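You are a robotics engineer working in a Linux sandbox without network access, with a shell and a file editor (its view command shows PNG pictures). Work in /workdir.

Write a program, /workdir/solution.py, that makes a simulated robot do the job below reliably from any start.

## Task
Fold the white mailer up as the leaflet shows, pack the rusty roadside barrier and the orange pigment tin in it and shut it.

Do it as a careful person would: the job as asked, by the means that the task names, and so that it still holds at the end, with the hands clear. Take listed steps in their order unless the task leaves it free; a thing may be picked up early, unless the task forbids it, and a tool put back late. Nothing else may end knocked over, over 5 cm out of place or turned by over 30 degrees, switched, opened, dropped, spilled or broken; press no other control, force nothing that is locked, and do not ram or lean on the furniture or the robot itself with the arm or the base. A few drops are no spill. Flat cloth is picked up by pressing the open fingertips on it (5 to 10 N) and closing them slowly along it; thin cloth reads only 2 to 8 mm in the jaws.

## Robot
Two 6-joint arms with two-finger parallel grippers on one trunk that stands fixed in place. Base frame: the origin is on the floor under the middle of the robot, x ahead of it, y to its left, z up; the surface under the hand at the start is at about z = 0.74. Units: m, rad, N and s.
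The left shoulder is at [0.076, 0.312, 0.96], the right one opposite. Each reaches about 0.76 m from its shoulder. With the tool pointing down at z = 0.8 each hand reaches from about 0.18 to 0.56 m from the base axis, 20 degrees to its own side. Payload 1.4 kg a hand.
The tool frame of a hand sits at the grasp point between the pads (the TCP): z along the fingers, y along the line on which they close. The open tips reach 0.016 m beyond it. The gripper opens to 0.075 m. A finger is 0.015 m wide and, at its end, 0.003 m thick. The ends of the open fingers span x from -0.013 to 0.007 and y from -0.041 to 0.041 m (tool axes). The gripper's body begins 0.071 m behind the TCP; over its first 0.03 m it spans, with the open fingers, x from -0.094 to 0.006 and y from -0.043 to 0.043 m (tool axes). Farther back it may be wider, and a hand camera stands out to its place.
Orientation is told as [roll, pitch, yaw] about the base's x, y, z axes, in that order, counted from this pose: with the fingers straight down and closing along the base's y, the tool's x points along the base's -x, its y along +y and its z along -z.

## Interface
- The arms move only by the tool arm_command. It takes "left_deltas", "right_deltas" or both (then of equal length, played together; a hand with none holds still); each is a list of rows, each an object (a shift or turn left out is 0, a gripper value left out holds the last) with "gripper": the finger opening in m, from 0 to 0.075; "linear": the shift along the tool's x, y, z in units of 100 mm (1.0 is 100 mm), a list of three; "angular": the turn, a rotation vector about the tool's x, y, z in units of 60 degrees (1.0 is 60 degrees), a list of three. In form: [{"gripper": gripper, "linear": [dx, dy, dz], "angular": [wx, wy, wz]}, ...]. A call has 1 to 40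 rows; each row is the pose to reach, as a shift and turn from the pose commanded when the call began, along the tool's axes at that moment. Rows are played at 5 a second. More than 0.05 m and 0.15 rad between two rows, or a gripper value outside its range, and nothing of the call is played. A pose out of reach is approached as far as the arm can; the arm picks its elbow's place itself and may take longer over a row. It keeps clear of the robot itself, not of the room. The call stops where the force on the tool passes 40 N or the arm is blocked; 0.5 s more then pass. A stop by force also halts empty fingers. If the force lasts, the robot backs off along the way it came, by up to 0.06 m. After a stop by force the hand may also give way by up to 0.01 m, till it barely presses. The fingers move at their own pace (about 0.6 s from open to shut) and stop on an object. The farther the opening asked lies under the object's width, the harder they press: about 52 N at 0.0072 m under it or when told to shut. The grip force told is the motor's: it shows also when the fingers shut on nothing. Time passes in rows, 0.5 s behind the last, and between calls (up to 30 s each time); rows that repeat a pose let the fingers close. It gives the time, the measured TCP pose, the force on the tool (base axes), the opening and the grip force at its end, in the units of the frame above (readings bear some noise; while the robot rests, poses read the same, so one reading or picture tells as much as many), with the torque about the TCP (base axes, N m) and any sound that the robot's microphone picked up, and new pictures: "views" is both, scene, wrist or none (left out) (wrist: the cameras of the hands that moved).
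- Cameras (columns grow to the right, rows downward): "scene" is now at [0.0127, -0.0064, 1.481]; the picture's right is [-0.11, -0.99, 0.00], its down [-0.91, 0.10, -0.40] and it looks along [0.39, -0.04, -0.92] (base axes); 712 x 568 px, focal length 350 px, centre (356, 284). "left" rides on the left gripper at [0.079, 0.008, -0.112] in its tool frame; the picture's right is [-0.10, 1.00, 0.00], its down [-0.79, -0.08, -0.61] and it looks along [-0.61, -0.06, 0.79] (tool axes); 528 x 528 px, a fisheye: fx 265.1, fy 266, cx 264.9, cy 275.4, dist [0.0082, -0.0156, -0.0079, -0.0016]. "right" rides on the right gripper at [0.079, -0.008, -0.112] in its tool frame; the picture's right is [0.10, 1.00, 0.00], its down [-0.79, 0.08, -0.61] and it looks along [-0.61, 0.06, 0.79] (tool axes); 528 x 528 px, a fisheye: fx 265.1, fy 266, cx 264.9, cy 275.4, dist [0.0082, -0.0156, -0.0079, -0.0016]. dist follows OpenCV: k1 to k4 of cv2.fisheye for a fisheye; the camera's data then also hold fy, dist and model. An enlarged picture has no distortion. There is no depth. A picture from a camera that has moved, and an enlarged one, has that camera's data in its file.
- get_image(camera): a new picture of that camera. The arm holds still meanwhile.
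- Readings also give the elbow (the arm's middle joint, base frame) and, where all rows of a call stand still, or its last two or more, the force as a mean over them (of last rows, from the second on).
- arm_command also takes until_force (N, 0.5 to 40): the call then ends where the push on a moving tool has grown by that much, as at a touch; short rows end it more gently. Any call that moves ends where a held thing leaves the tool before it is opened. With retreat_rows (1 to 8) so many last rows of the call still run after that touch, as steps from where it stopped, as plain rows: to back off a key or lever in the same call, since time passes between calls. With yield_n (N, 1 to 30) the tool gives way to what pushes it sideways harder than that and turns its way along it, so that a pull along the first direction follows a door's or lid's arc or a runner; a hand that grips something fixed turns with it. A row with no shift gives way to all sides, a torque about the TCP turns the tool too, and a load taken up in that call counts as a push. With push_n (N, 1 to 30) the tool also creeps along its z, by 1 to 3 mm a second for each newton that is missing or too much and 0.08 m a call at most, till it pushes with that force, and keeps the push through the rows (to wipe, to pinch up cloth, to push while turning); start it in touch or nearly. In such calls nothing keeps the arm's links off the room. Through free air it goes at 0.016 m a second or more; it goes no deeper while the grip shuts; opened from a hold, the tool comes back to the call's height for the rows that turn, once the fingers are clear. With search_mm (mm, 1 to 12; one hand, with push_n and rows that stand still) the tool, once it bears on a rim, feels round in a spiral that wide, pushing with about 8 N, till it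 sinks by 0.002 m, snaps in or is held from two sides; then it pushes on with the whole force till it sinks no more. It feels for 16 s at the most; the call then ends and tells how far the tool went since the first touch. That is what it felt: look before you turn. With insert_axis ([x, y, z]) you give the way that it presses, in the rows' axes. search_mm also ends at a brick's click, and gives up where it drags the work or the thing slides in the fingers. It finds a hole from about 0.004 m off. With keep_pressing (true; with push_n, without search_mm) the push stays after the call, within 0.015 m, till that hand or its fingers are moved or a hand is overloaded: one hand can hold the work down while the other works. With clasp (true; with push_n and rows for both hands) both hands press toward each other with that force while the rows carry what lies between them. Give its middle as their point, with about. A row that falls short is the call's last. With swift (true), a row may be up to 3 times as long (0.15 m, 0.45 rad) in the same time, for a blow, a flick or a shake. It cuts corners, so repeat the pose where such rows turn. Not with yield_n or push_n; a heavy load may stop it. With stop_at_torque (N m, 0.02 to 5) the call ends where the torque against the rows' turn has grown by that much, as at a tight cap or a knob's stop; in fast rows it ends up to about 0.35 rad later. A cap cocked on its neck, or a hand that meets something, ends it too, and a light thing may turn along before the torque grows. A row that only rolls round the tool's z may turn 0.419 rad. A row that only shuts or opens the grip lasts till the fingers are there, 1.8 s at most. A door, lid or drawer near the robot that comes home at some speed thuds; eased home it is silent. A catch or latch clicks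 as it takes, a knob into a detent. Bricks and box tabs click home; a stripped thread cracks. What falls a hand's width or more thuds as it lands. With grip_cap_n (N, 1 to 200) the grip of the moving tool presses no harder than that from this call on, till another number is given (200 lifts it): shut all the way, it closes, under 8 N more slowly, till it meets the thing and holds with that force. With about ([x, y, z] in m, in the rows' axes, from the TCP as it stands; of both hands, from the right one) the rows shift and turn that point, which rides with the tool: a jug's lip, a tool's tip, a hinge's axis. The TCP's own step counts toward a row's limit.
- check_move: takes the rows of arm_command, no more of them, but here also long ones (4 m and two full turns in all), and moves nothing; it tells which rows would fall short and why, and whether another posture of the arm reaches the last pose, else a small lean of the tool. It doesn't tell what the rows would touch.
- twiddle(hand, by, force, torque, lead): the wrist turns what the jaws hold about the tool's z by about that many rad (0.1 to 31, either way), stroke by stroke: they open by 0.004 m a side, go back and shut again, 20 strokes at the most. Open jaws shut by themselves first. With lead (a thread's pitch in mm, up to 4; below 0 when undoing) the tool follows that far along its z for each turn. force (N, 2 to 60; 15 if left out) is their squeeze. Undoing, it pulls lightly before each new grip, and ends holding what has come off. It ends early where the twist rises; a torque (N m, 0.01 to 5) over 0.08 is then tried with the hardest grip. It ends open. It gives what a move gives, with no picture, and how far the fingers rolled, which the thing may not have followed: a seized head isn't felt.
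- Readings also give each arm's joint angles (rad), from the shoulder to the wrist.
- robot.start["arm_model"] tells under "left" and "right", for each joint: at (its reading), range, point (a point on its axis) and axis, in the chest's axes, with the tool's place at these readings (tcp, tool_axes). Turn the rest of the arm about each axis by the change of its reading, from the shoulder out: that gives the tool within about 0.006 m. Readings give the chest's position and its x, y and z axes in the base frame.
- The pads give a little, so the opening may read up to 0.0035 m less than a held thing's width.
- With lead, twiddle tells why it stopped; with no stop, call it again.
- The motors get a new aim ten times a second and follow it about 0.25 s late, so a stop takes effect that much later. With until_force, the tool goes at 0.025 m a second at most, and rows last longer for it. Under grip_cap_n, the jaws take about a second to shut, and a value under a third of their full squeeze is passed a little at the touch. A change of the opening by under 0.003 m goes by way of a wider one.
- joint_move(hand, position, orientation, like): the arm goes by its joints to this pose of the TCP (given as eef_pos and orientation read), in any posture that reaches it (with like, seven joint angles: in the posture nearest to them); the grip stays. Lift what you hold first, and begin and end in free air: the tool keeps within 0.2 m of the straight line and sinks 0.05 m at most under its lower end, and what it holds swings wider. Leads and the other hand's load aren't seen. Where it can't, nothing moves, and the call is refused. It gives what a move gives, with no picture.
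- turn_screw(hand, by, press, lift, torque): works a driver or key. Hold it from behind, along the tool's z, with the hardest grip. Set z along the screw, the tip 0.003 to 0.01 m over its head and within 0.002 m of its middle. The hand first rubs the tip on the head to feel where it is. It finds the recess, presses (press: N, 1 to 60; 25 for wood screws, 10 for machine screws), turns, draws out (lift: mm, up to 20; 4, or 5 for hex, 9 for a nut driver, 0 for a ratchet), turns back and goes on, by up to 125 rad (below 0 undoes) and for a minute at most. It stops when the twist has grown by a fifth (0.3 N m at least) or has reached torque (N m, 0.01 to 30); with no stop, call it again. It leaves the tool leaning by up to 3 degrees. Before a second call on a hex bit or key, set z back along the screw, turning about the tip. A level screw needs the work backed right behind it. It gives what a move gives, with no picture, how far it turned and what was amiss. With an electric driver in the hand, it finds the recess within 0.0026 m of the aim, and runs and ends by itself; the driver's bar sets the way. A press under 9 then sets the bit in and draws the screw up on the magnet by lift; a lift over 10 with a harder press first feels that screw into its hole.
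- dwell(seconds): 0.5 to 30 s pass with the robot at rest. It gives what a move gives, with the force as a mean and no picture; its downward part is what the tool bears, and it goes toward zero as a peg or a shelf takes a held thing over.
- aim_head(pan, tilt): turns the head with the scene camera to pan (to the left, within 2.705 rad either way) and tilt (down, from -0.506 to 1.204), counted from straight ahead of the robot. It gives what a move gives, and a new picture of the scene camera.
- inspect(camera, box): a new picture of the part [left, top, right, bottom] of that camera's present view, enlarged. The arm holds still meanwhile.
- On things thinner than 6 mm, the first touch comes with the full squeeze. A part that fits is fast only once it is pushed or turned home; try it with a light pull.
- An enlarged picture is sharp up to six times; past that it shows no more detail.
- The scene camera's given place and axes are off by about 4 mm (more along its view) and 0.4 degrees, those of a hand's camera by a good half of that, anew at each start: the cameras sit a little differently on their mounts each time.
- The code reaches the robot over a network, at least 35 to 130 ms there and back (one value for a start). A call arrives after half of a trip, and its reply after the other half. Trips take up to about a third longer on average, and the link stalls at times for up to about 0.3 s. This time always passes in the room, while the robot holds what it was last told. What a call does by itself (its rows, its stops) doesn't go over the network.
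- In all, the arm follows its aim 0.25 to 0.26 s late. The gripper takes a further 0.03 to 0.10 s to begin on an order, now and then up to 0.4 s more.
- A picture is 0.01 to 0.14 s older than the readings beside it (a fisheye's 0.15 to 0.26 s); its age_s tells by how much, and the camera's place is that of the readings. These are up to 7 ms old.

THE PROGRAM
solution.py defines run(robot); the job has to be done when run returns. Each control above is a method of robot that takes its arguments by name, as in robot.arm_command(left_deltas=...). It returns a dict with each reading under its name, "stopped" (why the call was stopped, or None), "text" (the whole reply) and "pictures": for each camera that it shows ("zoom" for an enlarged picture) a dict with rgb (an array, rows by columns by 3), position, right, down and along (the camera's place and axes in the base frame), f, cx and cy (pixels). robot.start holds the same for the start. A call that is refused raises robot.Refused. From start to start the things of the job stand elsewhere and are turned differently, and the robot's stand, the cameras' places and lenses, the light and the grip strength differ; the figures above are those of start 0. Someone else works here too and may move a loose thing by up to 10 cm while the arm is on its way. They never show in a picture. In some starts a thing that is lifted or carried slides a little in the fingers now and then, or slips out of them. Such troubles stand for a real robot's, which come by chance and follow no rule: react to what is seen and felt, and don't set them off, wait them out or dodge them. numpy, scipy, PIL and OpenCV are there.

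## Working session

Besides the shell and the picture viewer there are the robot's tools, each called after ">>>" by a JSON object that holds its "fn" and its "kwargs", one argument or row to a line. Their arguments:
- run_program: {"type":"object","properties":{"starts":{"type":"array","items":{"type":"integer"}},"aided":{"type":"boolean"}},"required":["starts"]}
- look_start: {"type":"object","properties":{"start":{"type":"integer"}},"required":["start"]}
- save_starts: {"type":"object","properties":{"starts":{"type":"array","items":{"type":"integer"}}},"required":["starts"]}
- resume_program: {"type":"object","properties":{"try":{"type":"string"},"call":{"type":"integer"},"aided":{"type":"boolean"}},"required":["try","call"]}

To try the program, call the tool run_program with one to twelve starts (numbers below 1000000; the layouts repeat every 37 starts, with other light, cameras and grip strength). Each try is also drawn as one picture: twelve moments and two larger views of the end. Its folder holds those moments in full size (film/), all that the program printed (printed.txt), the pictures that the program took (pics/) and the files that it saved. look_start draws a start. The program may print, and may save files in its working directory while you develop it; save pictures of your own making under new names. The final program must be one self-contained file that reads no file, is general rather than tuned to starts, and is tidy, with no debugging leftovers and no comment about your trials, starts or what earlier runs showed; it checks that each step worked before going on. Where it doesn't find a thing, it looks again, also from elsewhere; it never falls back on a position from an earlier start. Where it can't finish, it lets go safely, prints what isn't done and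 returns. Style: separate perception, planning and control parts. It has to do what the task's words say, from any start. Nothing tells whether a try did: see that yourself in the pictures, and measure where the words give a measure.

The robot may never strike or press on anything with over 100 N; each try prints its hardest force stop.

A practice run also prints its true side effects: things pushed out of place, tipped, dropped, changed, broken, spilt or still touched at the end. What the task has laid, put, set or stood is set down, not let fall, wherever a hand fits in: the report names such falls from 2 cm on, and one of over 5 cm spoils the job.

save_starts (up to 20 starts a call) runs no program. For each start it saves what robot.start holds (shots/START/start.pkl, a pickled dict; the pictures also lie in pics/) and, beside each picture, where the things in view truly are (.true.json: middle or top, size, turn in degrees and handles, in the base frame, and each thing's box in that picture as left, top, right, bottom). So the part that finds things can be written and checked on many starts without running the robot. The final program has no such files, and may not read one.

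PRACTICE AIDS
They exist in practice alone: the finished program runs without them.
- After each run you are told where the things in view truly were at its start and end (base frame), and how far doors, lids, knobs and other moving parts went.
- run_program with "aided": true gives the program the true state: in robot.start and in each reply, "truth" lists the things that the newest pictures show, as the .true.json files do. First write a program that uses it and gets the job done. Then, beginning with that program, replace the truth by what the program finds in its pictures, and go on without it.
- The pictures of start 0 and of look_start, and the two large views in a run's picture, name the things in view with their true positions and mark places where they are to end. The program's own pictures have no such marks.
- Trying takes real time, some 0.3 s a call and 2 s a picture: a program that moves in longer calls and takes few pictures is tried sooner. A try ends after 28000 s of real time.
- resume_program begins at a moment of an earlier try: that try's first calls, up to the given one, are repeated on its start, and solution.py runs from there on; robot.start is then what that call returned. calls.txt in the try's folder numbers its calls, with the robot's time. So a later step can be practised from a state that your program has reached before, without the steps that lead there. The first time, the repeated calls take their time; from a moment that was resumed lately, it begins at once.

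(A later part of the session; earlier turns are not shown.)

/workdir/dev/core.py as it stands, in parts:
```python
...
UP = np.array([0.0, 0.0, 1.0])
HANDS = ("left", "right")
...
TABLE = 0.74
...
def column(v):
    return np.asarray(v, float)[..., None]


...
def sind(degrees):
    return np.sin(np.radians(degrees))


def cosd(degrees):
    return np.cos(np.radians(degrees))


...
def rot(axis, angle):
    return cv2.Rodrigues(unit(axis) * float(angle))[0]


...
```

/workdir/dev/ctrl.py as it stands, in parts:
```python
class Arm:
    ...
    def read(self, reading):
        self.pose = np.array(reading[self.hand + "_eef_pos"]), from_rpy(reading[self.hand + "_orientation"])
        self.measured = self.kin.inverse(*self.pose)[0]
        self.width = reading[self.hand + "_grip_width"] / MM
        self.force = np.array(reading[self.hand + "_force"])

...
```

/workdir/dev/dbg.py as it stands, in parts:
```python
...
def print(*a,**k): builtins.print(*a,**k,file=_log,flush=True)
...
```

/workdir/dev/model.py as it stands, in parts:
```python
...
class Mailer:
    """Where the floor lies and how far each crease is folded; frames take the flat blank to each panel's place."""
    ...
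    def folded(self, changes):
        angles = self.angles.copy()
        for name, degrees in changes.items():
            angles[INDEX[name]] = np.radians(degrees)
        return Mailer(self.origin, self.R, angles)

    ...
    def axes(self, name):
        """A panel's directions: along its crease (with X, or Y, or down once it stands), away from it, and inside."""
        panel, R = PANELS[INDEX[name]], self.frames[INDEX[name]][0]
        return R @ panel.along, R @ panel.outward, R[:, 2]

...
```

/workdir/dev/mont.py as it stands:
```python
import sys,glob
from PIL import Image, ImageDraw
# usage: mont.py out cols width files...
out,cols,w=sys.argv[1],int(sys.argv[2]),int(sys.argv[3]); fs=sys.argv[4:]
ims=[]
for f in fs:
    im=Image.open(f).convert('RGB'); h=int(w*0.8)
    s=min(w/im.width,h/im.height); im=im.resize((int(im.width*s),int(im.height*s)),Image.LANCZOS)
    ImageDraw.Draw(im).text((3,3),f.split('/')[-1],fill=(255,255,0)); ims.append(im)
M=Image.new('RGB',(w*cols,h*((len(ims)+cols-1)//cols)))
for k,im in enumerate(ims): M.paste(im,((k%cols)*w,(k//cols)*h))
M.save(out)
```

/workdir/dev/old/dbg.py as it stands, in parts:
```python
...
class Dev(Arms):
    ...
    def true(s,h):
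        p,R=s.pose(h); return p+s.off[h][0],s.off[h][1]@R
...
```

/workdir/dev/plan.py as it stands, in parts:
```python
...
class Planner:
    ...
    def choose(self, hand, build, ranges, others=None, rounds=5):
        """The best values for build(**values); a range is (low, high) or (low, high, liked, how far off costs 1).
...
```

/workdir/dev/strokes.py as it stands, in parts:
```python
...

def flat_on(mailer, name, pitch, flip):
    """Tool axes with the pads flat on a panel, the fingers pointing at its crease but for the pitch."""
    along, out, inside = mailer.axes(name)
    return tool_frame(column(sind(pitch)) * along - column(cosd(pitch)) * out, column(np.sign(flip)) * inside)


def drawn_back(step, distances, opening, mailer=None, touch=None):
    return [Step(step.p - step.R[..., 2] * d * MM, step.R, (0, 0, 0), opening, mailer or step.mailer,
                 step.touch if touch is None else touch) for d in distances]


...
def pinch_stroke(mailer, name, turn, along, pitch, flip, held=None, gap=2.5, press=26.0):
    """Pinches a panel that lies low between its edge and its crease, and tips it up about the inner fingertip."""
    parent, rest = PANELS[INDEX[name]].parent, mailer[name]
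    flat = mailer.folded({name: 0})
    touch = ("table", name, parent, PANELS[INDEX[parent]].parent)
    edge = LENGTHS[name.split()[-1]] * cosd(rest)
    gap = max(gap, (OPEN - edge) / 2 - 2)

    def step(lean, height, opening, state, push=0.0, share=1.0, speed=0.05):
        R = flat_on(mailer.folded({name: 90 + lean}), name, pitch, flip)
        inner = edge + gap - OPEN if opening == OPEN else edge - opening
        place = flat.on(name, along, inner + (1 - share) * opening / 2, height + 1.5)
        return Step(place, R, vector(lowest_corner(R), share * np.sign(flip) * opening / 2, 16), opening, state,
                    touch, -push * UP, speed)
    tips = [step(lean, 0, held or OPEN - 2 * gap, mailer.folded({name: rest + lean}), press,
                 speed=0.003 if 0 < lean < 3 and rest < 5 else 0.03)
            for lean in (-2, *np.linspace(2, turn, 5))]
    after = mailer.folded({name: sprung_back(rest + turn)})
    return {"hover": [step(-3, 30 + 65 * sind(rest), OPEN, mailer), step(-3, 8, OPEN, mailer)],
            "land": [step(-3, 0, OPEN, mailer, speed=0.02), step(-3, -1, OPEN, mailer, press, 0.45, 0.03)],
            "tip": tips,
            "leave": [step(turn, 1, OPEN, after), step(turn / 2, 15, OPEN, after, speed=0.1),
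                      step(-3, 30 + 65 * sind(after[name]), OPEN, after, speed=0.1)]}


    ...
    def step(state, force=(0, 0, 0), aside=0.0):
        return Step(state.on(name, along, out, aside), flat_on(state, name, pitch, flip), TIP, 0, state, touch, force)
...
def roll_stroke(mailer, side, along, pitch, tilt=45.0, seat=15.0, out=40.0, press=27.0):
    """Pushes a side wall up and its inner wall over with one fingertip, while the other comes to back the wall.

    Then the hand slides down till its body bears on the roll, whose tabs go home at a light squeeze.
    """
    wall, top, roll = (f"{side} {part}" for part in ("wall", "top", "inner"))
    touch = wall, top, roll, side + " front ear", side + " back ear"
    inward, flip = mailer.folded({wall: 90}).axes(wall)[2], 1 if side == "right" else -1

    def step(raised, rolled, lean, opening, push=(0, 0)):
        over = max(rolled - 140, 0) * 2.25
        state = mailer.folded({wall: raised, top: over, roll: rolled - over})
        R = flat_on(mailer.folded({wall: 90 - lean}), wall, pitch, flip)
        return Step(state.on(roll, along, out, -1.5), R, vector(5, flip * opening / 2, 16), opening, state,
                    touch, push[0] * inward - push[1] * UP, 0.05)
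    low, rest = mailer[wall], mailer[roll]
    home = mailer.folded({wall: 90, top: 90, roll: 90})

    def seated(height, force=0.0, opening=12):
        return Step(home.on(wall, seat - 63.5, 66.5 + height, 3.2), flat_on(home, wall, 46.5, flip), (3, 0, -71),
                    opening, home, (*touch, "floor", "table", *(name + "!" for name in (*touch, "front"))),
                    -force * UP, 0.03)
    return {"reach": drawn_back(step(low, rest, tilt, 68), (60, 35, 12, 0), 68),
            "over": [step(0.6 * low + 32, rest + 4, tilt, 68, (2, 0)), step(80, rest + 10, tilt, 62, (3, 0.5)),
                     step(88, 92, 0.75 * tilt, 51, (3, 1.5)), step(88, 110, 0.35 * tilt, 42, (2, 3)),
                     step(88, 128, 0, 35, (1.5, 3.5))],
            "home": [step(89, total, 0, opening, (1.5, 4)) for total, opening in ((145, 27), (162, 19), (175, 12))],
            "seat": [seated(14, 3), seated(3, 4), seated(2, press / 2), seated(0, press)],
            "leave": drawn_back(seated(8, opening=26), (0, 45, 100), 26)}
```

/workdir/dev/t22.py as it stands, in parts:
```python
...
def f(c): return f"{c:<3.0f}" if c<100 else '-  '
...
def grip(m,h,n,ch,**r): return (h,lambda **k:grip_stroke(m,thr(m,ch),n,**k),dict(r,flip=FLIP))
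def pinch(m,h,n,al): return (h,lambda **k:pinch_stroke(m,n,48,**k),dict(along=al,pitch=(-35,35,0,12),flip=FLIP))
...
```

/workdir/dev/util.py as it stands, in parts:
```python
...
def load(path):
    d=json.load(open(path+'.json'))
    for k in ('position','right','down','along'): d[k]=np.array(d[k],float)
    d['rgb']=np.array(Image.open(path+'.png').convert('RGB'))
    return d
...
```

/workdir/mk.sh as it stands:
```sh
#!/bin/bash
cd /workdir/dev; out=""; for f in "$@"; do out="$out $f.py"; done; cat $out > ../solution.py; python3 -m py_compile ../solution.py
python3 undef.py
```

```bash
cd /workdir; python3 - <<'E'
s=open('dev/strokes.py').read()
s=s.replace('''def flat_on(mailer, name, pitch, flip):
    """Tool axes with the pads flat on a panel, the fingers pointing at its crease but for the pitch."""
    along, out, inside = mailer.axes(name)
''','''def flat_on(mailer, name, pitch, flip, lean=0.0):
    """Tool axes with the pads flat on a panel folded farther by the lean, pointing at its crease but for the pitch."""
    along, out, inside = mailer.axes(name)
    c, s = column(cosd(lean)), column(sind(lean))
    out, inside = c * out + s * inside, c * inside - s * out
''')
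s=s.replace("R = flat_on(mailer.folded({wall: 90 - lean}), wall, pitch, flip)","R = flat_on(state, wall, pitch, flip, 90 - lean - raised)")
open('dev/strokes.py','w').write(s)
E
export OMP_NUM_THREADS=1; time python3 dev/t22.py why .36 0 -90 Lroll Rroll Lup65 Lup90 LbeOv
```

```text
Lroll 214 {'along': -23, 'pitch': 25, 'tilt': 45}
reach:  cam/trunk:-0.0,  cam/trunk:0.6, ., .
over: ., ., ., ., .
home: ., ., .
seat: ., ., ., .
leave: .,  cam/trunk:0.1,  cam/trunk:-2.4
Rroll 214 {'along': -29, 'pitch': 25, 'tilt': 45}
reach:  cam/trunk:-0.4,  cam/trunk:0.2, ., .
over: ., ., ., ., .
home: ., ., .
seat: ., ., ., .
leave: .,  cam/trunk:0.1,  cam/trunk:-2.4
Lup65 1 {'along': -15, 'out': 39, 'pitch': -2, 'flip': -1}
reach: ., ., ., .
lead: ., ., ., ., ., ., .
leave: ., ., .
Lup90 1 {'along': -10, 'out': 17, 'pitch': 32, 'flip': 0}
reach: ., ., ., .
lead: ., ., ., .,  cam/front:0.7
leave:  cam/front:0.7, .,  cam/trunk:0.7
LbeOv 124 {'along': 15, 'out': 29, 'pitch': -50, 'flip': 0}
reach: ., .,  cam/left front ear:0.4,  cam/left front ear:-0.4
lead:  cam/left front ear:-0.5,  cam/left front ear:-0.3,  cam/front:-0.4,  cam/front:-0.5,  cam/front:-0.5,  cam/front:-0.4,  cam/front:-0.4,  cam/front:-0.5,  cam/front:-0.4
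leave:  cam/front:-0.4, ., .
real	0m5.047s
user	0m4.590s
sys	0m0.353s
```

```bash
cd /workdir; python3 - <<'E'
s=open('dev/strokes.py').read()
s=s.replace('''"leave": drawn_back(seated(8, opening=26), (0, 45, 100), 26)}''','''"leave": [seated(height, opening=26) for height in (8, 40, 85)]}''')
s=s.replace("drawn_back(step(low, rest, tilt, 68), (60, 35, 12, 0), 68)","drawn_back(step(low, rest, tilt, 68), (45, 28, 12, 0), 68)")
open('dev/strokes.py','w').write(s)
E
export OMP_NUM_THREADS=1; time (python3 dev/t22.py -105 -90 > /tmp/a.txt & python3 dev/t22.py -75 -55 > /tmp/b.txt; wait); cat /tmp/a.txt /tmp/b.txt
```

```text
                 LbePin LbeOv  Lup65  Lup90  LinPin LinOv  Llift  Lroll  RbePin RbeOv  Rup65  Rup90  RinPin RinOv  Rlift  Rroll 
-105 0.33 -0.04  5      -      9      4      0      0      1      0      3      -      0      -      0      9      -      -     
-105 0.33  0.04  0      2      1      2      0      0      1      0      -      -      0      -      2      -      -      -     
-105 0.33  0.12  0      0      1      1      0      0      1      0      -      -      0      -      8      -      -      -     
-105 0.38 -0.04  11     -      -      -      0      0      1      0      5      -      0      0      0      0      3      -     
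-105 0.38  0.04  2      5      12     5      0      0      1      0      -      -      1      2      3      -      6      -     
-105 0.38  0.12  0      0      2      1      0      0      1      0      -      -      7      10     10     -      3      9     
 -90 0.33 -0.04  8      -      0      -      0      0      3      6      1      8      0      -      0      0      5      9     
 -90 0.33  0.04  1      8      0      -      0      0      7      9      9      -      0      -      0      0      3      6     
 -90 0.33  0.12  0      0      0      -      0      0      10     10     -      -      8      -      4      13     7      5     
 -90 0.38 -0.04  21     -      11     4      0      0      1      0      3      -      3      0      0      0      1      0     
 -90 0.38  0.04  3      -      2      0      0      0      1      0      20     -      10     4      0      0      1      0     
 -90 0.38  0.12  0      1      0      0      0      0      1      0      -      -      -      -      4      1      1      0     
                 LbePin LbeOv  Lup65  Lup90  LinPin LinOv  Llift  Lroll  RbePin RbeOv  Rup65  Rup90  RinPin RinOv  Rlift  Rroll 
 -75 0.33 -0.04  -      -      0      -      2      -      -      -      0      2      1      2      0      0      1      0     
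 -75 0.33  0.04  3      -      0      -      0      8      -      -      5      -      8      6      0      0      1      0     
 -75 0.33  0.12  0      3      0      -      0      0      -      -      -      -      -      -      1      0      1      0     
 -75 0.38 -0.04  -      -      0      1      3      -      6      -      2      5      11     6      0      0      1      0     
 -75 0.38  0.04  4      -      0      0      0      4      4      -      11     -      -      -      0      0      1      0     
 -75 0.38  0.12  1      6      0      0      0      0      5      -      -      -      -      -      1      1      1      0     
 -55 0.33 -0.04  -      -      0      -      12     -      -      -      0      0      6      2      0      0      1      0     
 -55 0.33  0.04  3      -      0      -      2      -      -      -      2      7      -      -      0      0      1      0     
 -55 0.33  0.12  1      -      0      -      1      -      -      -      19     -      -      -      0      0      1      0     
 -55 0.38 -0.04  -      -      0      2      8      -      -      -      1      2      -      -      0      0      1      0     
 -55 0.38  0.04  6      -      0      1      1      -      -      -      5      9      -      -      0      0      1      0     
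 -55 0.38  0.12  3      -      0      1      0      -      -      -      -      -      -      -      1      0      1      0     
real	1m30.129s
user	2m40.390s
sys	0m15.697s
```

```bash
cd /workdir; cat dev/survey.py; python3 - <<'E'
import json
for s in (7,16,19,14,0,2):
    for x in json.load(open(f'/workdir/shots/{s}/pics/000_scene.true.json'))['things']:
        if 'leaflet' in x['name'] or (s==7 and ('tin' in x['name'] or 'barrier' in x['name'])): print(s,x)
E
python3 dev/mont.py pics/m.png 3 600 shots/7/pics/000_scene.png shots/16/pics/000_scene.png shots/19/pics/000_scene.png shots/7/pics/000_right.png shots/16/pics/000_left.png shots/19/pics/000_left.png
```

```text
class Overhead:
    """A picture as seen from straight above: rows run along the base's x, columns along its y."""

    def __init__(self, view, low, high, cell, height=TABLE):
        self.low, self.cell = np.array(low, float), cell
        x, y = np.meshgrid(np.arange(low[0], high[0], cell), np.arange(low[1], high[1], cell), indexing="ij")
        pixels = view.project(vector(x, y, height))
        self.seen = view.sees(pixels)
        self.colour = np.log(view.sample(view.rgb, pixels).astype(np.float32) + 6)
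        self.xy = vector(x, y)

    def tones(self, wood):
        """Against the table's wood: how much lighter, redder and bluer each cell is."""
        red, green, blue = np.moveaxis(cv2.GaussianBlur(self.colour, (0, 0), 0.8) - wood, -1, 0)
        return green, red - green, blue - green


def blobs(mask, opening=1, closing=1):
    mask = cv2.morphologyEx(mask.astype(np.uint8), cv2.MORPH_CLOSE, np.ones((closing, closing)))
    count, labels = cv2.connectedComponents(cv2.morphologyEx(mask, cv2.MORPH_OPEN, np.ones((opening, opening))))
    return sorted((labels == i for i in range(1, count)), key=lambda blob: -blob.sum())


def wood_colour(top):
    red, green, blue = np.moveaxis(top.colour, -1, 0)
    brown = top.seen & (green - blue > 0.2) & (red - green > 0.08) & (red - green < green - blue)
    brown &= green > np.percentile(green[top.seen], 35)
    return np.median(top.colour[blobs(brown, 5)[0]], 0) if brown.sum() > 500 else None


def find_table(top, wood):
    """The near, far, right and left edge of the table as far as it shows."""
    light, red, blue = top.tones(wood)
    bare = top.seen & (np.abs(light) < 0.35) & (np.abs(red) < 0.07) & (np.abs(blue) < 0.11)
    xy = top.xy[np.any(blobs(bare, 5)[:3], 0)]
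    (near, right), (far, left) = np.percentile(xy, [0.2, 99.8], axis=0)
    return near, far, right, left


def blank_silhouette(yaw, cell, size):
    grid = (np.stack(np.meshgrid(*[np.arange(size)] * 2, indexing="ij"), -1) - size // 2) * cell
    local = grid @ rot(UP, yaw)[:2, :2]
    return np.any([p.holds(local) for p in PANELS], 0).astype(np.float32)


def find_blank(top, wood):
    """The flat blank as the shape that is pale where the wood round it is not."""
    light, _, blue = top.tones(wood)
    pale = np.clip(np.minimum((blue - 0.06) / 0.08, (light + blue - 0.15) / 0.15), 0, 1)
    half = int(0.35 / top.cell)
    pale = np.pad(np.where(top.seen & (light > -0.6), 2 * pale - 1, 0), half).astype(np.float32)
    best = (0.0, None)
    for yaw in np.radians(np.arange(0, 360, 3)):
        shape = cv2.morphologyEx(blank_silhouette(yaw, top.cell, 2 * half + 1), cv2.MORPH_CLOSE, np.ones((2, 2)))
        ring = cv2.dilate(shape, np.ones((2 * int(0.02 / top.cell) + 1,) * 2)) - shape
        match = cv2.matchTemplate(pale, shape / shape.sum() - ring / ring.sum(), cv2.TM_CCORR) / 2
        if match.max() > best[0]:
            best = (match.max(), Mailer([*top.xy.reshape(-1, 2)[match.argmax()], TABLE], rot(UP, yaw)))
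    return best[1] if best[0] > 0.5 else None


def covered_by(mailer, view, top, margin):
    """The cells of an overhead picture that the mailer hides."""
    mask = np.zeros(top.seen.shape, np.uint8)
    for p, (R, t) in zip(PANELS, mailer.frames):
        corners = view.on_plane(view.project(p.outline @ R[:, :2].T + t), TABLE)
        cv2.fillPoly(mask, [np.round((corners[:, 1::-1] - top.low[::-1]) / top.cell).astype(np.int32)], 1)
    return cv2.dilate(mask, np.ones((2 * int(margin / top.cell) + 1,) * 2)) > 0


def find_leaflet(top, wood, table, covered):
    """The board that stands at the back of the table, from the line of its foot."""
    near, far, right, left = table
    light, _, blue = top.tones(wood)
    x, y = np.moveaxis(top.xy, -1, 0)
    pale = (blue > 0.12) & (light > 0) & ~covered & (x > near) & (x < far - 0.03) & (y > right) & (y < left)
    boards = blobs(pale, 3, 9)
    if not boards or boards[0].sum() * top.cell ** 2 < 0.015:
        return None
    columns = np.flatnonzero(boards[0].any(0))
    foot = top.xy[boards[0].argmax(0)[columns], columns]
    on_line = np.abs(foot[:, 0] - np.median(foot[:, 0])) < 0.04
    for within in (0.02, 0.01, 0.006):
        line = np.polyfit(foot[on_line, 1], foot[on_line, 0], 1)
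        on_line = np.abs(foot[:, 0] - np.polyval(line, foot[:, 1])) < within
    end = foot[on_line, 1].max() + 0.005
    yaw = -np.arctan(line[0])
    centre = np.r_[np.polyval(line, end), end, TABLE] + rot(UP, yaw) @ [0.097, -0.215, 0.135]
    return Block(centre, (0.2, 0.44, 0.27), yaw)


GOODS = {"barrier": (0.144, 0.036, 0.024), "tin": (0.041, 0.041, 0.019)}


def find_goods(view, wood, table, mailer):
    """The barrier as a dull, dark bar and the tin as an orange disc."""
    near, far, right, left = table
    top = Overhead(view, (near - 0.03, right), (far, left), 0.002)
    light, red, blue = top.tones(wood)
    free = top.seen & ~covered_by(mailer, view, top, 0.004)
    found = {}
    for blob in blobs(free & (light < -0.25) & (red < 0.03) & (light > -1.5), 3, 7):
        (x, y), size, angle = cv2.minAreaRect(top.xy[blob].astype(np.float32))
        if 0.125 < max(size) < 0.175 and 0.025 < min(size) < 0.06 and "barrier" not in found:
            found["barrier"] = Block((x, y, TABLE + 0.012), GOODS["barrier"],
                                     np.radians(angle + 90 * (size[1] > size[0])))
    for blob in blobs(free & (red > 0.3), 1, 9):
        (x, y), radius = cv2.minEnclosingCircle(top.xy[blob].astype(np.float32))
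        on_barrier = "barrier" in found and found["barrier"].gaps(np.r_[x, y, TABLE]) < 0.01
        if 0.016 < radius < 0.034 and not on_barrier and "tin" not in found:
            middle = view.on_plane(view.project(np.r_[x, y, TABLE]), TABLE + 0.009)
            found["tin"] = Block(middle, GOODS["tin"])
    return found
7 {'name': 'rusty roadside barrier', 'centre': [0.319, -0.105, 0.752], 'size': [0.144, 0.036, 0.024], 'yaw': -80.0, 'tilt': 0, 'foot_top_z': [0.74, 0.764], 'box': [409, 302, 470, 322]}
7 {'name': 'orange pigment tin', 'centre': [0.299, 0.043, 0.749], 'size': [0.041, 0.041, 0.019], 'yaw': -137.0, 'tilt': 0, 'foot_top_z': [0.74, 0.759], 'box': [369, 292, 387, 311]}
2 {'name': 'mailer leaflet', 'centre': [0.687, -0.216, 0.873], 'size': [0.42, 0.193, 0.265], 'yaw': -95.0, 'tilt': 0, 'foot_top_z': [0.74, 1.005], 'box': [353, 120, 521, 237]}
```

View /workdir/pics/m.png

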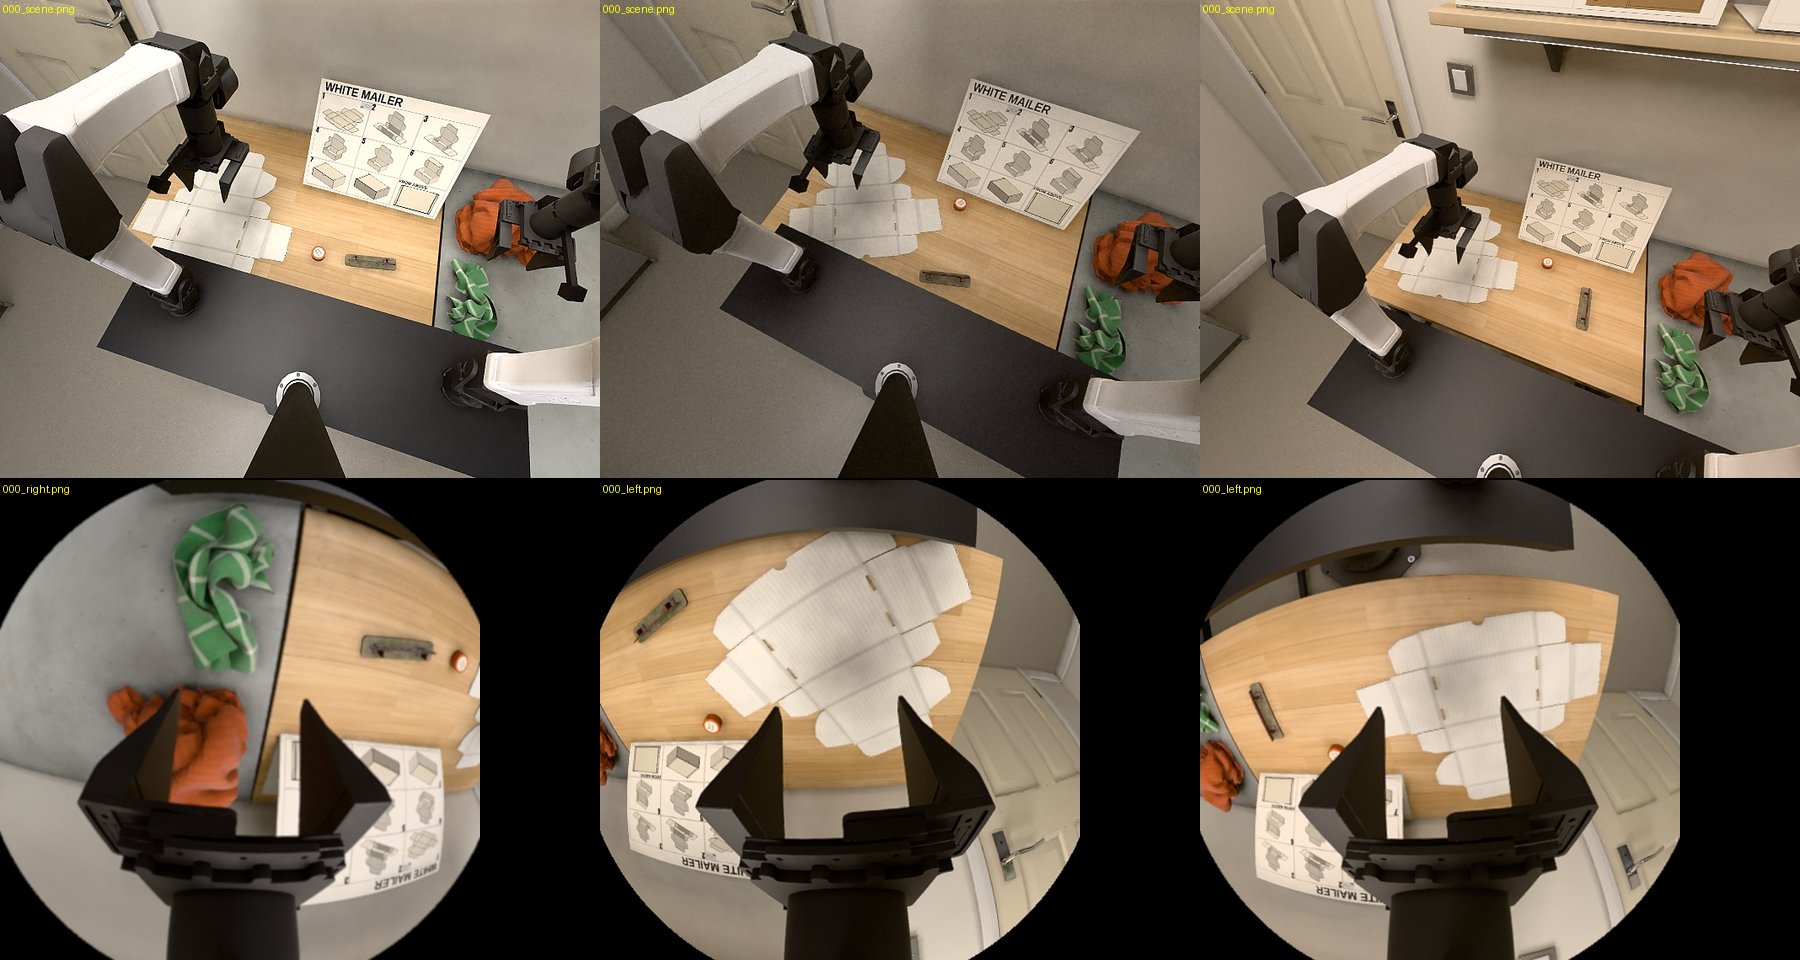

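```bash
cd /workdir
cat > dev/t23.py <<'E'
__name__='x'; exec(open('/workdir/dev/t22.py').read())
def OPS(m0):
    o={}; h='left'; m0=m0.folded({'front':30})
    o['fPin']=pinch(m0.folded({'front':0}),h,'front',(-80,80))
    for s in HANDS:
        S=s[0].upper(); e=s+' back ear'; m=m0
        o[S+'Pin']=pinch(m,h,e,(-5,15))
        o[S+'Ov']=grip(m.folded({e:35}),h,e,[{e:60},{e:150},{e:100}],along=(-10,15),out=(20,32),pitch=(-55,55,0,45))
    for s in HANDS:
        S=s[0].upper(); e=s+' back ear'
        m=m0.folded({'left back ear':85,'right back ear':85})
        o[S+'up65']=grip(m,h,e,[{e:88},{'back':65},{'back':35}],along=(-15,15),out=(15,40),pitch=(-50,100))
        o[S+'up90']=grip(m.folded({'back':30}),h,e,[{e:88},{'back':91}],along=(-10,20),out=(15,40),pitch=(-20,100))
        o[S+'up']=grip(m,h,e,[{e:88},{'back':91},{'back':50}],along=(-10,20),out=(15,40),pitch=(-20,100))
    return o
first=1
for yaw in map(float,sys.argv[1:]):
  for x in (0.30,0.36,0.42):
    for y in (0.16,0.24,0.32,0.40):
      o=OPS(Mailer([x,y,TABLE],rot(UP,np.radians(yaw))))
      if first: print(' '*16,' '.join(f'{k:5}' for k in o)); first=0
      print(f'{yaw:4.0f} {x:.2f} {y:5.2f} ',' '.join(f'{f(pl.choose(*v,rounds=3)[0]):5}' for v in o.values()),flush=True)
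E
export OMP_NUM_THREADS=1; time (python3 dev/t23.py -110 -90 > /tmp/a.txt & python3 dev/t23.py -70 -45 > /tmp/b.txt; wait); cat /tmp/a.txt /tmp/b.txt
```

```text
                 fPin  LPin  LOv   RPin  ROv   Lup65 Lup90 Lup   Rup65 Rup90 Rup  
                 fPin  LPin  LOv   RPin  ROv   Lup65 Lup90 Lup   Rup65 Rup90 Rup  Traceback (most recent call last):
  File "/workdir/dev/t23.py", line 22, in <module>
    print(f'{yaw:4.0f} {x:.2f} {y:5.2f} ',' '.join(f'{f(pl.choose(*v,rounds=3)[0]):5}' for v in o.values()),flush=True)
                                          ~~~~~~~~^^^^^^^^^^^^^^^^^^^^^^^^^^^^^^^^^^^^^^^^^^^^^^^^^^^^^^^^^
  File "/workdir/dev/t23.py", line 22, in <genexpr>
    print(f'{yaw:4.0f} {x:.2f} {y:5.2f} ',' '.join(f'{f(pl.choose(*v,rounds=3)[0]):5}' for v in o.values()),flush=True)
                                                        ~~~~~~~~~^^^^^^^^^^^^^
  File "<string>", line 153, in choose
  File "<string>", line 137, in judge
  File "<string>", line 98, in gaps
AttributeError: 'NoneType' object has no attribute 'endswith'
Traceback (most recent call last):
  File "/workdir/dev/t23.py", line 22, in <module>
    print(f'{yaw:4.0f} {x:.2f} {y:5.2f} ',' '.join(f'{f(pl.choose(*v,rounds=3)[0]):5}' for v in o.values()),flush=True)
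                                          ~~~~~~~~^^^^^^^^^^^^^^^^^^^^^^^^^^^^^^^^^^^^^^^^^^^^^^^^^^^^^^^^^
  File "/workdir/dev/t23.py", line 22, in <genexpr>
    print(f'{yaw:4.0f} {x:.2f} {y:5.2f} ',' '.join(f'{f(pl.choose(*v,rounds=3)[0]):5}' for v in o.values()),flush=True)
                                                        ~~~~~~~~~^^^^^^^^^^^^^
  File "<string>", line 153, in choose
  File "<string>", line 137, in judge
  File "<string>", line 98, in gaps
AttributeError: 'NoneType' object has no attribute 'endswith'

real	0m1.172s
user	0m1.666s
sys	0m0.362s
```

```bash
cd /workdir; sed -i 's/touch = ("table", name, parent, PANELS\[INDEX\[parent\]\].parent)/touch = ("table", name, parent, PANELS[INDEX[parent]].parent or parent)/' dev/strokes.py
export OMP_NUM_THREADS=1; time (python3 dev/t23.py -110 -90 > /tmp/a.txt & python3 dev/t23.py -70 -45 > /tmp/b.txt; wait); cat /tmp/a.txt /tmp/b.txt
```

```text
                 fPin  LPin  LOv   RPin  ROv   Lup65 Lup90 Lup   Rup65 Rup90 Rup  
-110 0.30  0.16  0     0     0     0     0     1     5     -     -     -     -    
-110 0.30  0.24  0     0     0     0     0     0     4     -     -     -     -    
-110 0.30  0.32  0     0     0     0     0     0     0     -     17    -     -    
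-110 0.30  0.40  0     0     0     0     0     1     0     -     12    -     -    
-110 0.36  0.16  3     0     0     0     0     -     4     -     -     -     -    
-110 0.36  0.24  1     0     0     0     0     14    2     -     5     -     -    
-110 0.36  0.32  0     0     0     0     0     -     1     -     1     -     -    
-110 0.36  0.40  0     0     1     0     0     -     4     -     0     -     -    
-110 0.42  0.16  -     1     0     1     0     -     14    -     -     11    -    
-110 0.42  0.24  7     1     0     0     0     -     10    -     -     6     -    
-110 0.42  0.32  3     1     1     0     0     -     14    -     -     6     -    
-110 0.42  0.40  1     3     6     1     0     -     -     -     9     3     -    
 -90 0.30  0.16  -     0     0     0     0     0     -     -     8     -     -    
 -90 0.30  0.24  -     0     0     0     0     0     -     -     0     -     -    
 -90 0.30  0.32  -     0     0     0     0     0     -     -     0     -     -    
 -90 0.30  0.40  0     0     0     0     0     1     1     -     0     -     -    
 -90 0.36  0.16  1     0     0     0     1     4     4     -     -     -     -    
 -90 0.36  0.24  1     0     0     0     0     4     4     -     -     9     -    
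 -90 0.36  0.32  1     0     0     0     0     9     7     -     6     5     -    
 -90 0.36  0.40  1     0     0     0     0     -     3     -     4     3     -    
 -90 0.42  0.16  6     1     0     2     1     -     6     -     -     -     -    
 -90 0.42  0.24  7     0     0     1     0     -     7     -     -     7     -    
 -90 0.42  0.32  9     0     0     0     0     -     7     -     -     6     -    
 -90 0.42  0.40  6     1     1     0     0     -     -     -     -     6     -    
                 fPin  LPin  LOv   RPin  ROv   Lup65 Lup90 Lup   Rup65 Rup90 Rup  
 -70 0.30  0.16  0     0     1     0     5     9     -     -     2     5     -    
 -70 0.30  0.24  0     0     0     0     0     -     -     -     1     4     -    
 -70 0.30  0.32  0     0     0     0     0     -     -     -     0     5     -    
 -70 0.30  0.40  0     0     0     0     0     1     2     -     0     5     -    
 -70 0.36  0.16  0     0     0     1     8     0     -     -     -     6     -    
 -70 0.36  0.24  0     0     0     0     0     0     -     -     -     2     -    
 -70 0.36  0.32  0     0     0     0     0     1     -     -     13    1     -    
 -70 0.36  0.40  2     0     0     0     0     -     6     -     16    2     -    
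 -70 0.42  0.16  2     1     1     4     13    7     1     -     -     -     -    
 -70 0.42  0.24  2     0     0     2     1     12    2     -     -     16    -    
 -70 0.42  0.32  4     0     0     1     0     -     4     -     -     11    -    
 -70 0.42  0.40  12    0     0     1     0     -     7     -     -     11    -    
 -45 0.30  0.16  0     0     -     0     -     11    -     -     0     0     -    
 -45 0.30  0.24  0     0     -     0     -     -     -     -     0     0     -    
 -45 0.30  0.32  0     0     0     0     0     -     -     -     0     0     -    
 -45 0.30  0.40  0     0     0     0     0     -     -     -     1     0     -    
 -45 0.36  0.16  0     1     -     1     -     0     -     6     11    4     -    
 -45 0.36  0.24  0     0     12    0     -     0     -     -     11    1     -    
 -45 0.36  0.32  0     0     0     0     1     0     -     -     16    3     -    
 -45 0.36  0.40  0     0     0     0     0     2     -     -     -     4     -    
 -45 0.42  0.16  0     5     -     3     -     0     0     -     -     -     -    
 -45 0.42  0.24  0     2     1     3     -     0     0     -     -     -     -    
 -45 0.42  0.32  0     1     0     2     7     3     0     -     -     17    -    
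 -45 0.42  0.40  2     0     0     2     2     17    2     -     -     -     -    
real	1m54.592s
user	3m27.322s
sys	0m19.239s
```

```bash
cd /workdir; cat dev/vision.py; cat mkd.sh last.sh
```

```text
class View:
    """One picture with its camera."""

    def __init__(self, picture):
        self.rgb = np.asarray(picture["rgb"])
        self.position = np.array(picture["position"], float)
        u, _, vt = np.linalg.svd(np.column_stack([picture[k] for k in ("right", "down", "along")]))
        self.R = u @ vt
        self.focal = np.array([picture["f"], picture.get("fy", picture["f"])])
        self.centre = np.array([picture["cx"], picture["cy"]])
        self.dist = picture["dist"] if picture.get("model") == "fisheye" else None
        self.bright = np.log(cv2.GaussianBlur(self.rgb[..., 2].astype(np.float32), (0, 0), 0.7) + 12)
        self.blocked = np.zeros(self.rgb.shape[:2], bool)
        self.spread = np.r_[[0.004] * 3, [0.007] * 3]
        self.hub = self.position.copy()

    def bend(self, angle):
        return angle * (1 + sum(k * angle ** (2 * i + 2) for i, k in enumerate(self.dist)))

    def project(self, points):
        c = (points - self.position) @ self.R
        if self.dist is None:
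            return self.centre + self.focal * c[..., :2] / np.maximum(c[..., 2:], 1e-4)
        r = np.maximum(np.linalg.norm(c[..., :2], axis=-1, keepdims=True), 1e-9)
        return self.centre + self.focal * c[..., :2] / r * self.bend(np.minimum(np.arctan2(r, c[..., 2:]), 1.45))

    def rays(self, pixels):
        d = (np.asarray(pixels, float) - self.centre) / self.focal
        if self.dist is not None:
            r = np.maximum(np.linalg.norm(d, axis=-1, keepdims=True), 1e-9)
            table = np.linspace(0, 1.3, 200)
            d = d / r * np.tan(np.interp(r, self.bend(table), table))
        return np.concatenate([d, np.ones_like(d[..., :1])], -1) @ self.R.T

    def on_plane(self, pixels, z):
        d = self.rays(pixels)
        return self.position + d * (z - self.position[2]) / d[..., 2:]

    def sample(self, image, pixels):
        pixels = pixels.astype(np.float32)
        return cv2.remap(image, pixels[..., 0], pixels[..., 1], cv2.INTER_LINEAR, borderMode=cv2.BORDER_REPLICATE)

    def sees(self, pixels):
        i = np.round(pixels).astype(int)
        ok = ((i >= 2) & (i < np.array(self.rgb.shape[1::-1]) - 2)).all(-1)
        ok[ok] = ~self.blocked[i[ok][:, 1], i[ok][:, 0]]
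        return ok

    def nudge(self, step):
        turn = cv2.Rodrigues(step[3:])[0]
        self.position = self.hub + step[:3] + turn @ (self.position - self.hub)
        self.hub = self.hub + step[:3]
        self.R = turn @ self.R


def edge_samples(spacing=0.004):
    """Points along all cut edges: their panel, place, direction and the way out of the card."""
    rows = []
    for i, p in enumerate(PANELS):
        for cut in p.cuts:
            for a, b in zip(cut[:-1], cut[1:]):
                length = np.linalg.norm(b - a)
                count = int(round(length / spacing))
                if length < 0.005:
                    continue
                along = (b - a) / length
                out = np.array([along[1], -along[0]])
                if p.holds(((a + b) / 2 + out * 0.0015)[None])[0]:
                    out = -out
                rows += [(i, *(a + (b - a) * (k + 0.5) / count), 0, *along, 0, *out, 0) for k in range(count)]
    rows = np.array(rows)
    return rows[:, 0].astype(int), rows[:, 1:4], rows[:, 4:7], rows[:, 7:10]


EDGES = edge_samples()


def card_along(frames, eye, points, skip):
    """Whether a panel lies in front of each point, and whether one lies behind it."""
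    before, behind = np.zeros((2, len(points)), bool)
    distance = np.linalg.norm(points - eye, axis=1)
    for i, (p, (R, t)) in enumerate(zip(PANELS, frames)):
        e, d = (eye - t) @ R, (points - eye) @ R / distance[:, None]
        slope = np.where(np.abs(d[:, 2]) < 1e-6, 1e-6, d[:, 2])
        for face in (-CARD / 2, CARD / 2):
            reach = (face - e[2]) / slope
            hit = (reach > 0) & (skip != i) & p.holds(e[:2] + d[:, :2] * np.clip(reach, 0, 3)[:, None])
            before |= hit & (reach < distance - 0.001)
            behind |= hit & (reach >= distance - 0.001)
    return before, behind


def outline_in(view, frames, counted=None):
    """The rims of the white faces that this view shows against something darker."""
    panel, place, along, out = EDGES if counted is None else (v[counted[EDGES[0]]] for v in EDGES)
    R, t = (np.array(v)[panel] for v in zip(*frames))
    place, along, out = (np.einsum("nij,nj->ni", R, v) for v in (place, along, out))
    place = place + t
    sight = view.position - place
    sight /= np.linalg.norm(sight, axis=1, keepdims=True)
    facing = np.sum(R[:, :, 2] * sight, 1)
    place = place + R[:, :, 2] * np.sign(facing)[:, None] * CARD / 2
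    pixel = view.project(place)
    tangent = view.project(place + along * 0.001) - pixel
    normal = tangent[:, ::-1] * [1, -1] / np.maximum(np.linalg.norm(tangent, axis=1, keepdims=True), 1e-9)
    face_width = np.sum((view.project(place + out * 0.001) - pixel) * normal, 1)
    normal *= np.sign(face_width)[:, None]
    cut_width = np.sum((view.project(place - R[:, :, 2] * np.sign(facing)[:, None] * CARD) - pixel) * normal, 1)
    before, behind = card_along(frames, view.position, place + out * 0.002, panel)
    hidden = card_along(frames, view.position, place - out * 0.002, panel)[0]
    ok = view.sees(pixel) & ~before & ~hidden & (~behind | (cut_width > 1.0)) & (np.abs(facing) > 0.1)
    ok &= (sight @ view.R[:, 2] < -0.3) & (np.linalg.norm(tangent, axis=1) > 0.15)
    return panel[ok], place[ok], pixel[ok], normal[ok]


def find_edges(view, pixel, normal, reach):
    """How far along each normal the picture steps from white to darker, and whether it does."""
    steps = np.arange(-reach - 2, reach + 2.1, 1.0)
    line = pixel[:, None] + normal[:, None] * steps[:, None]
    profile = view.sample(view.bright, line)
    drop = np.exp(profile[:, :-2]) - np.exp(profile[:, 2:])
    drop /= np.exp(profile).max(1, keepdims=True)
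    drop[~view.sees(line[:, 1:-1] + 2 * normal[:, None]) | ~view.sees(line[:, 1:-1] - 2 * normal[:, None])] = 0
    peak = (drop[:, 1:-1] >= drop[:, :-2]) & (drop[:, 1:-1] >= drop[:, 2:])
    score = np.where(peak, np.minimum(drop[:, 1:-1], 0.22), 0) * np.exp(-0.5 * (steps[2:-2] / reach) ** 2)
    best = score.argmax(1) + 1
    a, b, c = (drop[np.arange(len(best)), best + k] for k in (-1, 0, 1))
    offset = steps[best + 1] + np.clip(0.5 * (a - c) / np.minimum(a - 2 * b + c, -1e-6), -0.5, 0.5)
    return offset, b > 0.08


def agreement(mailer, views, counted):
    """By how many points the edges found where the counted panels should show outweigh those missed."""
    total = 0.0
    for view in views:
        panel, _, pixel, normal = outline_in(view, mailer.frames, counted)
        if len(panel):
            offset, found = find_edges(view, pixel, normal, 4)
            total += np.sum(found * np.exp(-0.5 * (offset / 2.5) ** 2) - 0.3)
    return total


def fit_mailer(mailer, views, pose_spread, angle_spread, counted=None, reaches=(30, 20, 12, 8, 5, 3, 3)):
    """Moves the mailer, its creases and the cameras, each within its spread, till the outlines agree.

    Gives the mailer, and for each panel how many points of its edges agree and how many should show.
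    """
    count = 6 + len(PANELS)
    spread = np.concatenate([pose_spread, angle_spread] + [v.spread for v in views]) + 1e-7
    moved = np.zeros(len(spread))
    for reach in reaches:
        hinges = np.array([R @ p.pivot + t for p, (R, t) in zip(PANELS, mailer.frames)])
        axes = np.array([R @ p.axis for p, (R, t) in zip(PANELS, mailer.frames)])
        rows, offsets, owners, expected = [], [], [], np.zeros(len(PANELS))
        for k, view in enumerate(views):
            panel, place, pixel, normal = outline_in(view, mailer.frames, counted)
            if not len(panel):
                continue
            expected += np.bincount(panel, minlength=len(PANELS))
            offset, found = find_edges(view, pixel, normal, reach)
            panel, place, pixel, normal, offset = (v[found] for v in (panel, place, pixel, normal, offset))
            pull = np.stack([np.sum((view.project(place + d * 1e-4) - pixel) * normal, 1) for d in np.eye(3)], 1) * 1e4
            J = np.zeros((len(panel), len(spread)))
            J[:, :6] = np.hstack([pull, np.cross(place - mailer.origin, pull)])
            J[:, 6:count] = np.sum(np.cross(axes, place[:, None] - hinges) * pull[:, None], 2) * CARRIED_BY[panel]
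            J[:, count + 6 * k:count + 6 * k + 6] = -np.hstack([pull, np.cross(place - view.hub, pull)])
            rows.append(J * spread)
            offsets.append(offset)
            owners.append(panel)
        if not rows:
            return mailer, expected, expected
        J, offset, panel = np.vstack(rows), np.concatenate(offsets), np.concatenate(owners)
        step = np.zeros(len(spread))
        noise = 1.0 + reach / 3
        for scale in reach * np.array([1.0, 0.5, 0.3, 0.2, 0.2]):
            weight = 1 / (1 + ((offset - J @ step) / scale) ** 2) / noise ** 2
            step = np.linalg.solve(J.T @ (J * weight[:, None]) + np.eye(len(spread)), J.T @ (weight * offset) - moved)
        moved += step
        miss = np.abs(offset - J @ step)
        step = step * spread
        mailer = Mailer(mailer.origin + step[:3], cv2.Rodrigues(step[3:6])[0] @ mailer.R, mailer.angles + step[6:count])
        for k, view in enumerate(views):
            view.nudge(step[count + 6 * k:count + 6 * k + 6])
    return mailer, np.bincount(panel[miss < 1.5], minlength=len(PANELS)), expected


def find_fingertip(view, guess):
    """The pixel of a dark fingertip's end before a bright ground."""
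    fine = 6
    grid = np.stack(np.meshgrid(np.arange(-20, 20, 1 / fine), np.arange(-16, 24, 1 / fine)), -1)
    patch = view.sample(view.rgb[..., 0].astype(np.float32), guess + grid)
    level = (np.percentile(patch, 3) + np.median(patch[:10 * fine])) / 2
    labels = cv2.connectedComponents((patch < level).astype(np.uint8))[1]
    if not labels[-1].any():
        return None
    rows, columns = np.nonzero(labels == np.bincount(labels[-1][labels[-1] > 0]).argmax())
    end = rows < rows.min() + 4 * fine
    if rows.min() == 0 or not 10 < end.sum() / fine ** 2 < 36:
        return None
    return guess + [columns[end].mean() / fine - 20, rows.min() / fine - 16]


def mount_error(view, p, R, opening):
    """How far a hand camera sits from its given place, in tool axes, by where it sees the fingertips."""
    tips = p + np.array([[0.0056, s * (opening / 2 + 0.00185), 0.016] for s in (-1, 1)]) @ R.T
    guess = view.project(tips)
    seen = [find_fingertip(view, g) for g in guess]
    if any(s is None for s in seen):
        return None
    shift = np.zeros(3)
    for _ in range(3):
        now = view.project(tips - R @ shift)
        J = np.stack([(view.project(tips - R @ (shift + d * 1e-4)) - now).ravel() for d in np.eye(3)], 1) * 1e4
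        miss = (np.array(seen) - now).ravel()
        shift += np.linalg.lstsq(J, miss, rcond=None)[0]
    return shift - [0, 0, 0.0025] if np.abs(miss).max() < 1.2 and np.linalg.norm(shift) < 0.015 else None
./mk.sh core model vision survey plan strokes ctrl eyes work job dbg "$@"
#!/bin/bash
# last.sh [width] [tail]
cd /workdir; n=$(ls runs | tail -1 | cut -c1-3); for d in runs/${n}_*; do echo "### $d"; cat $d/log.txt $d/printed.txt | cut -c1-${1:-240} | tail -n ${2:-200}; done
```

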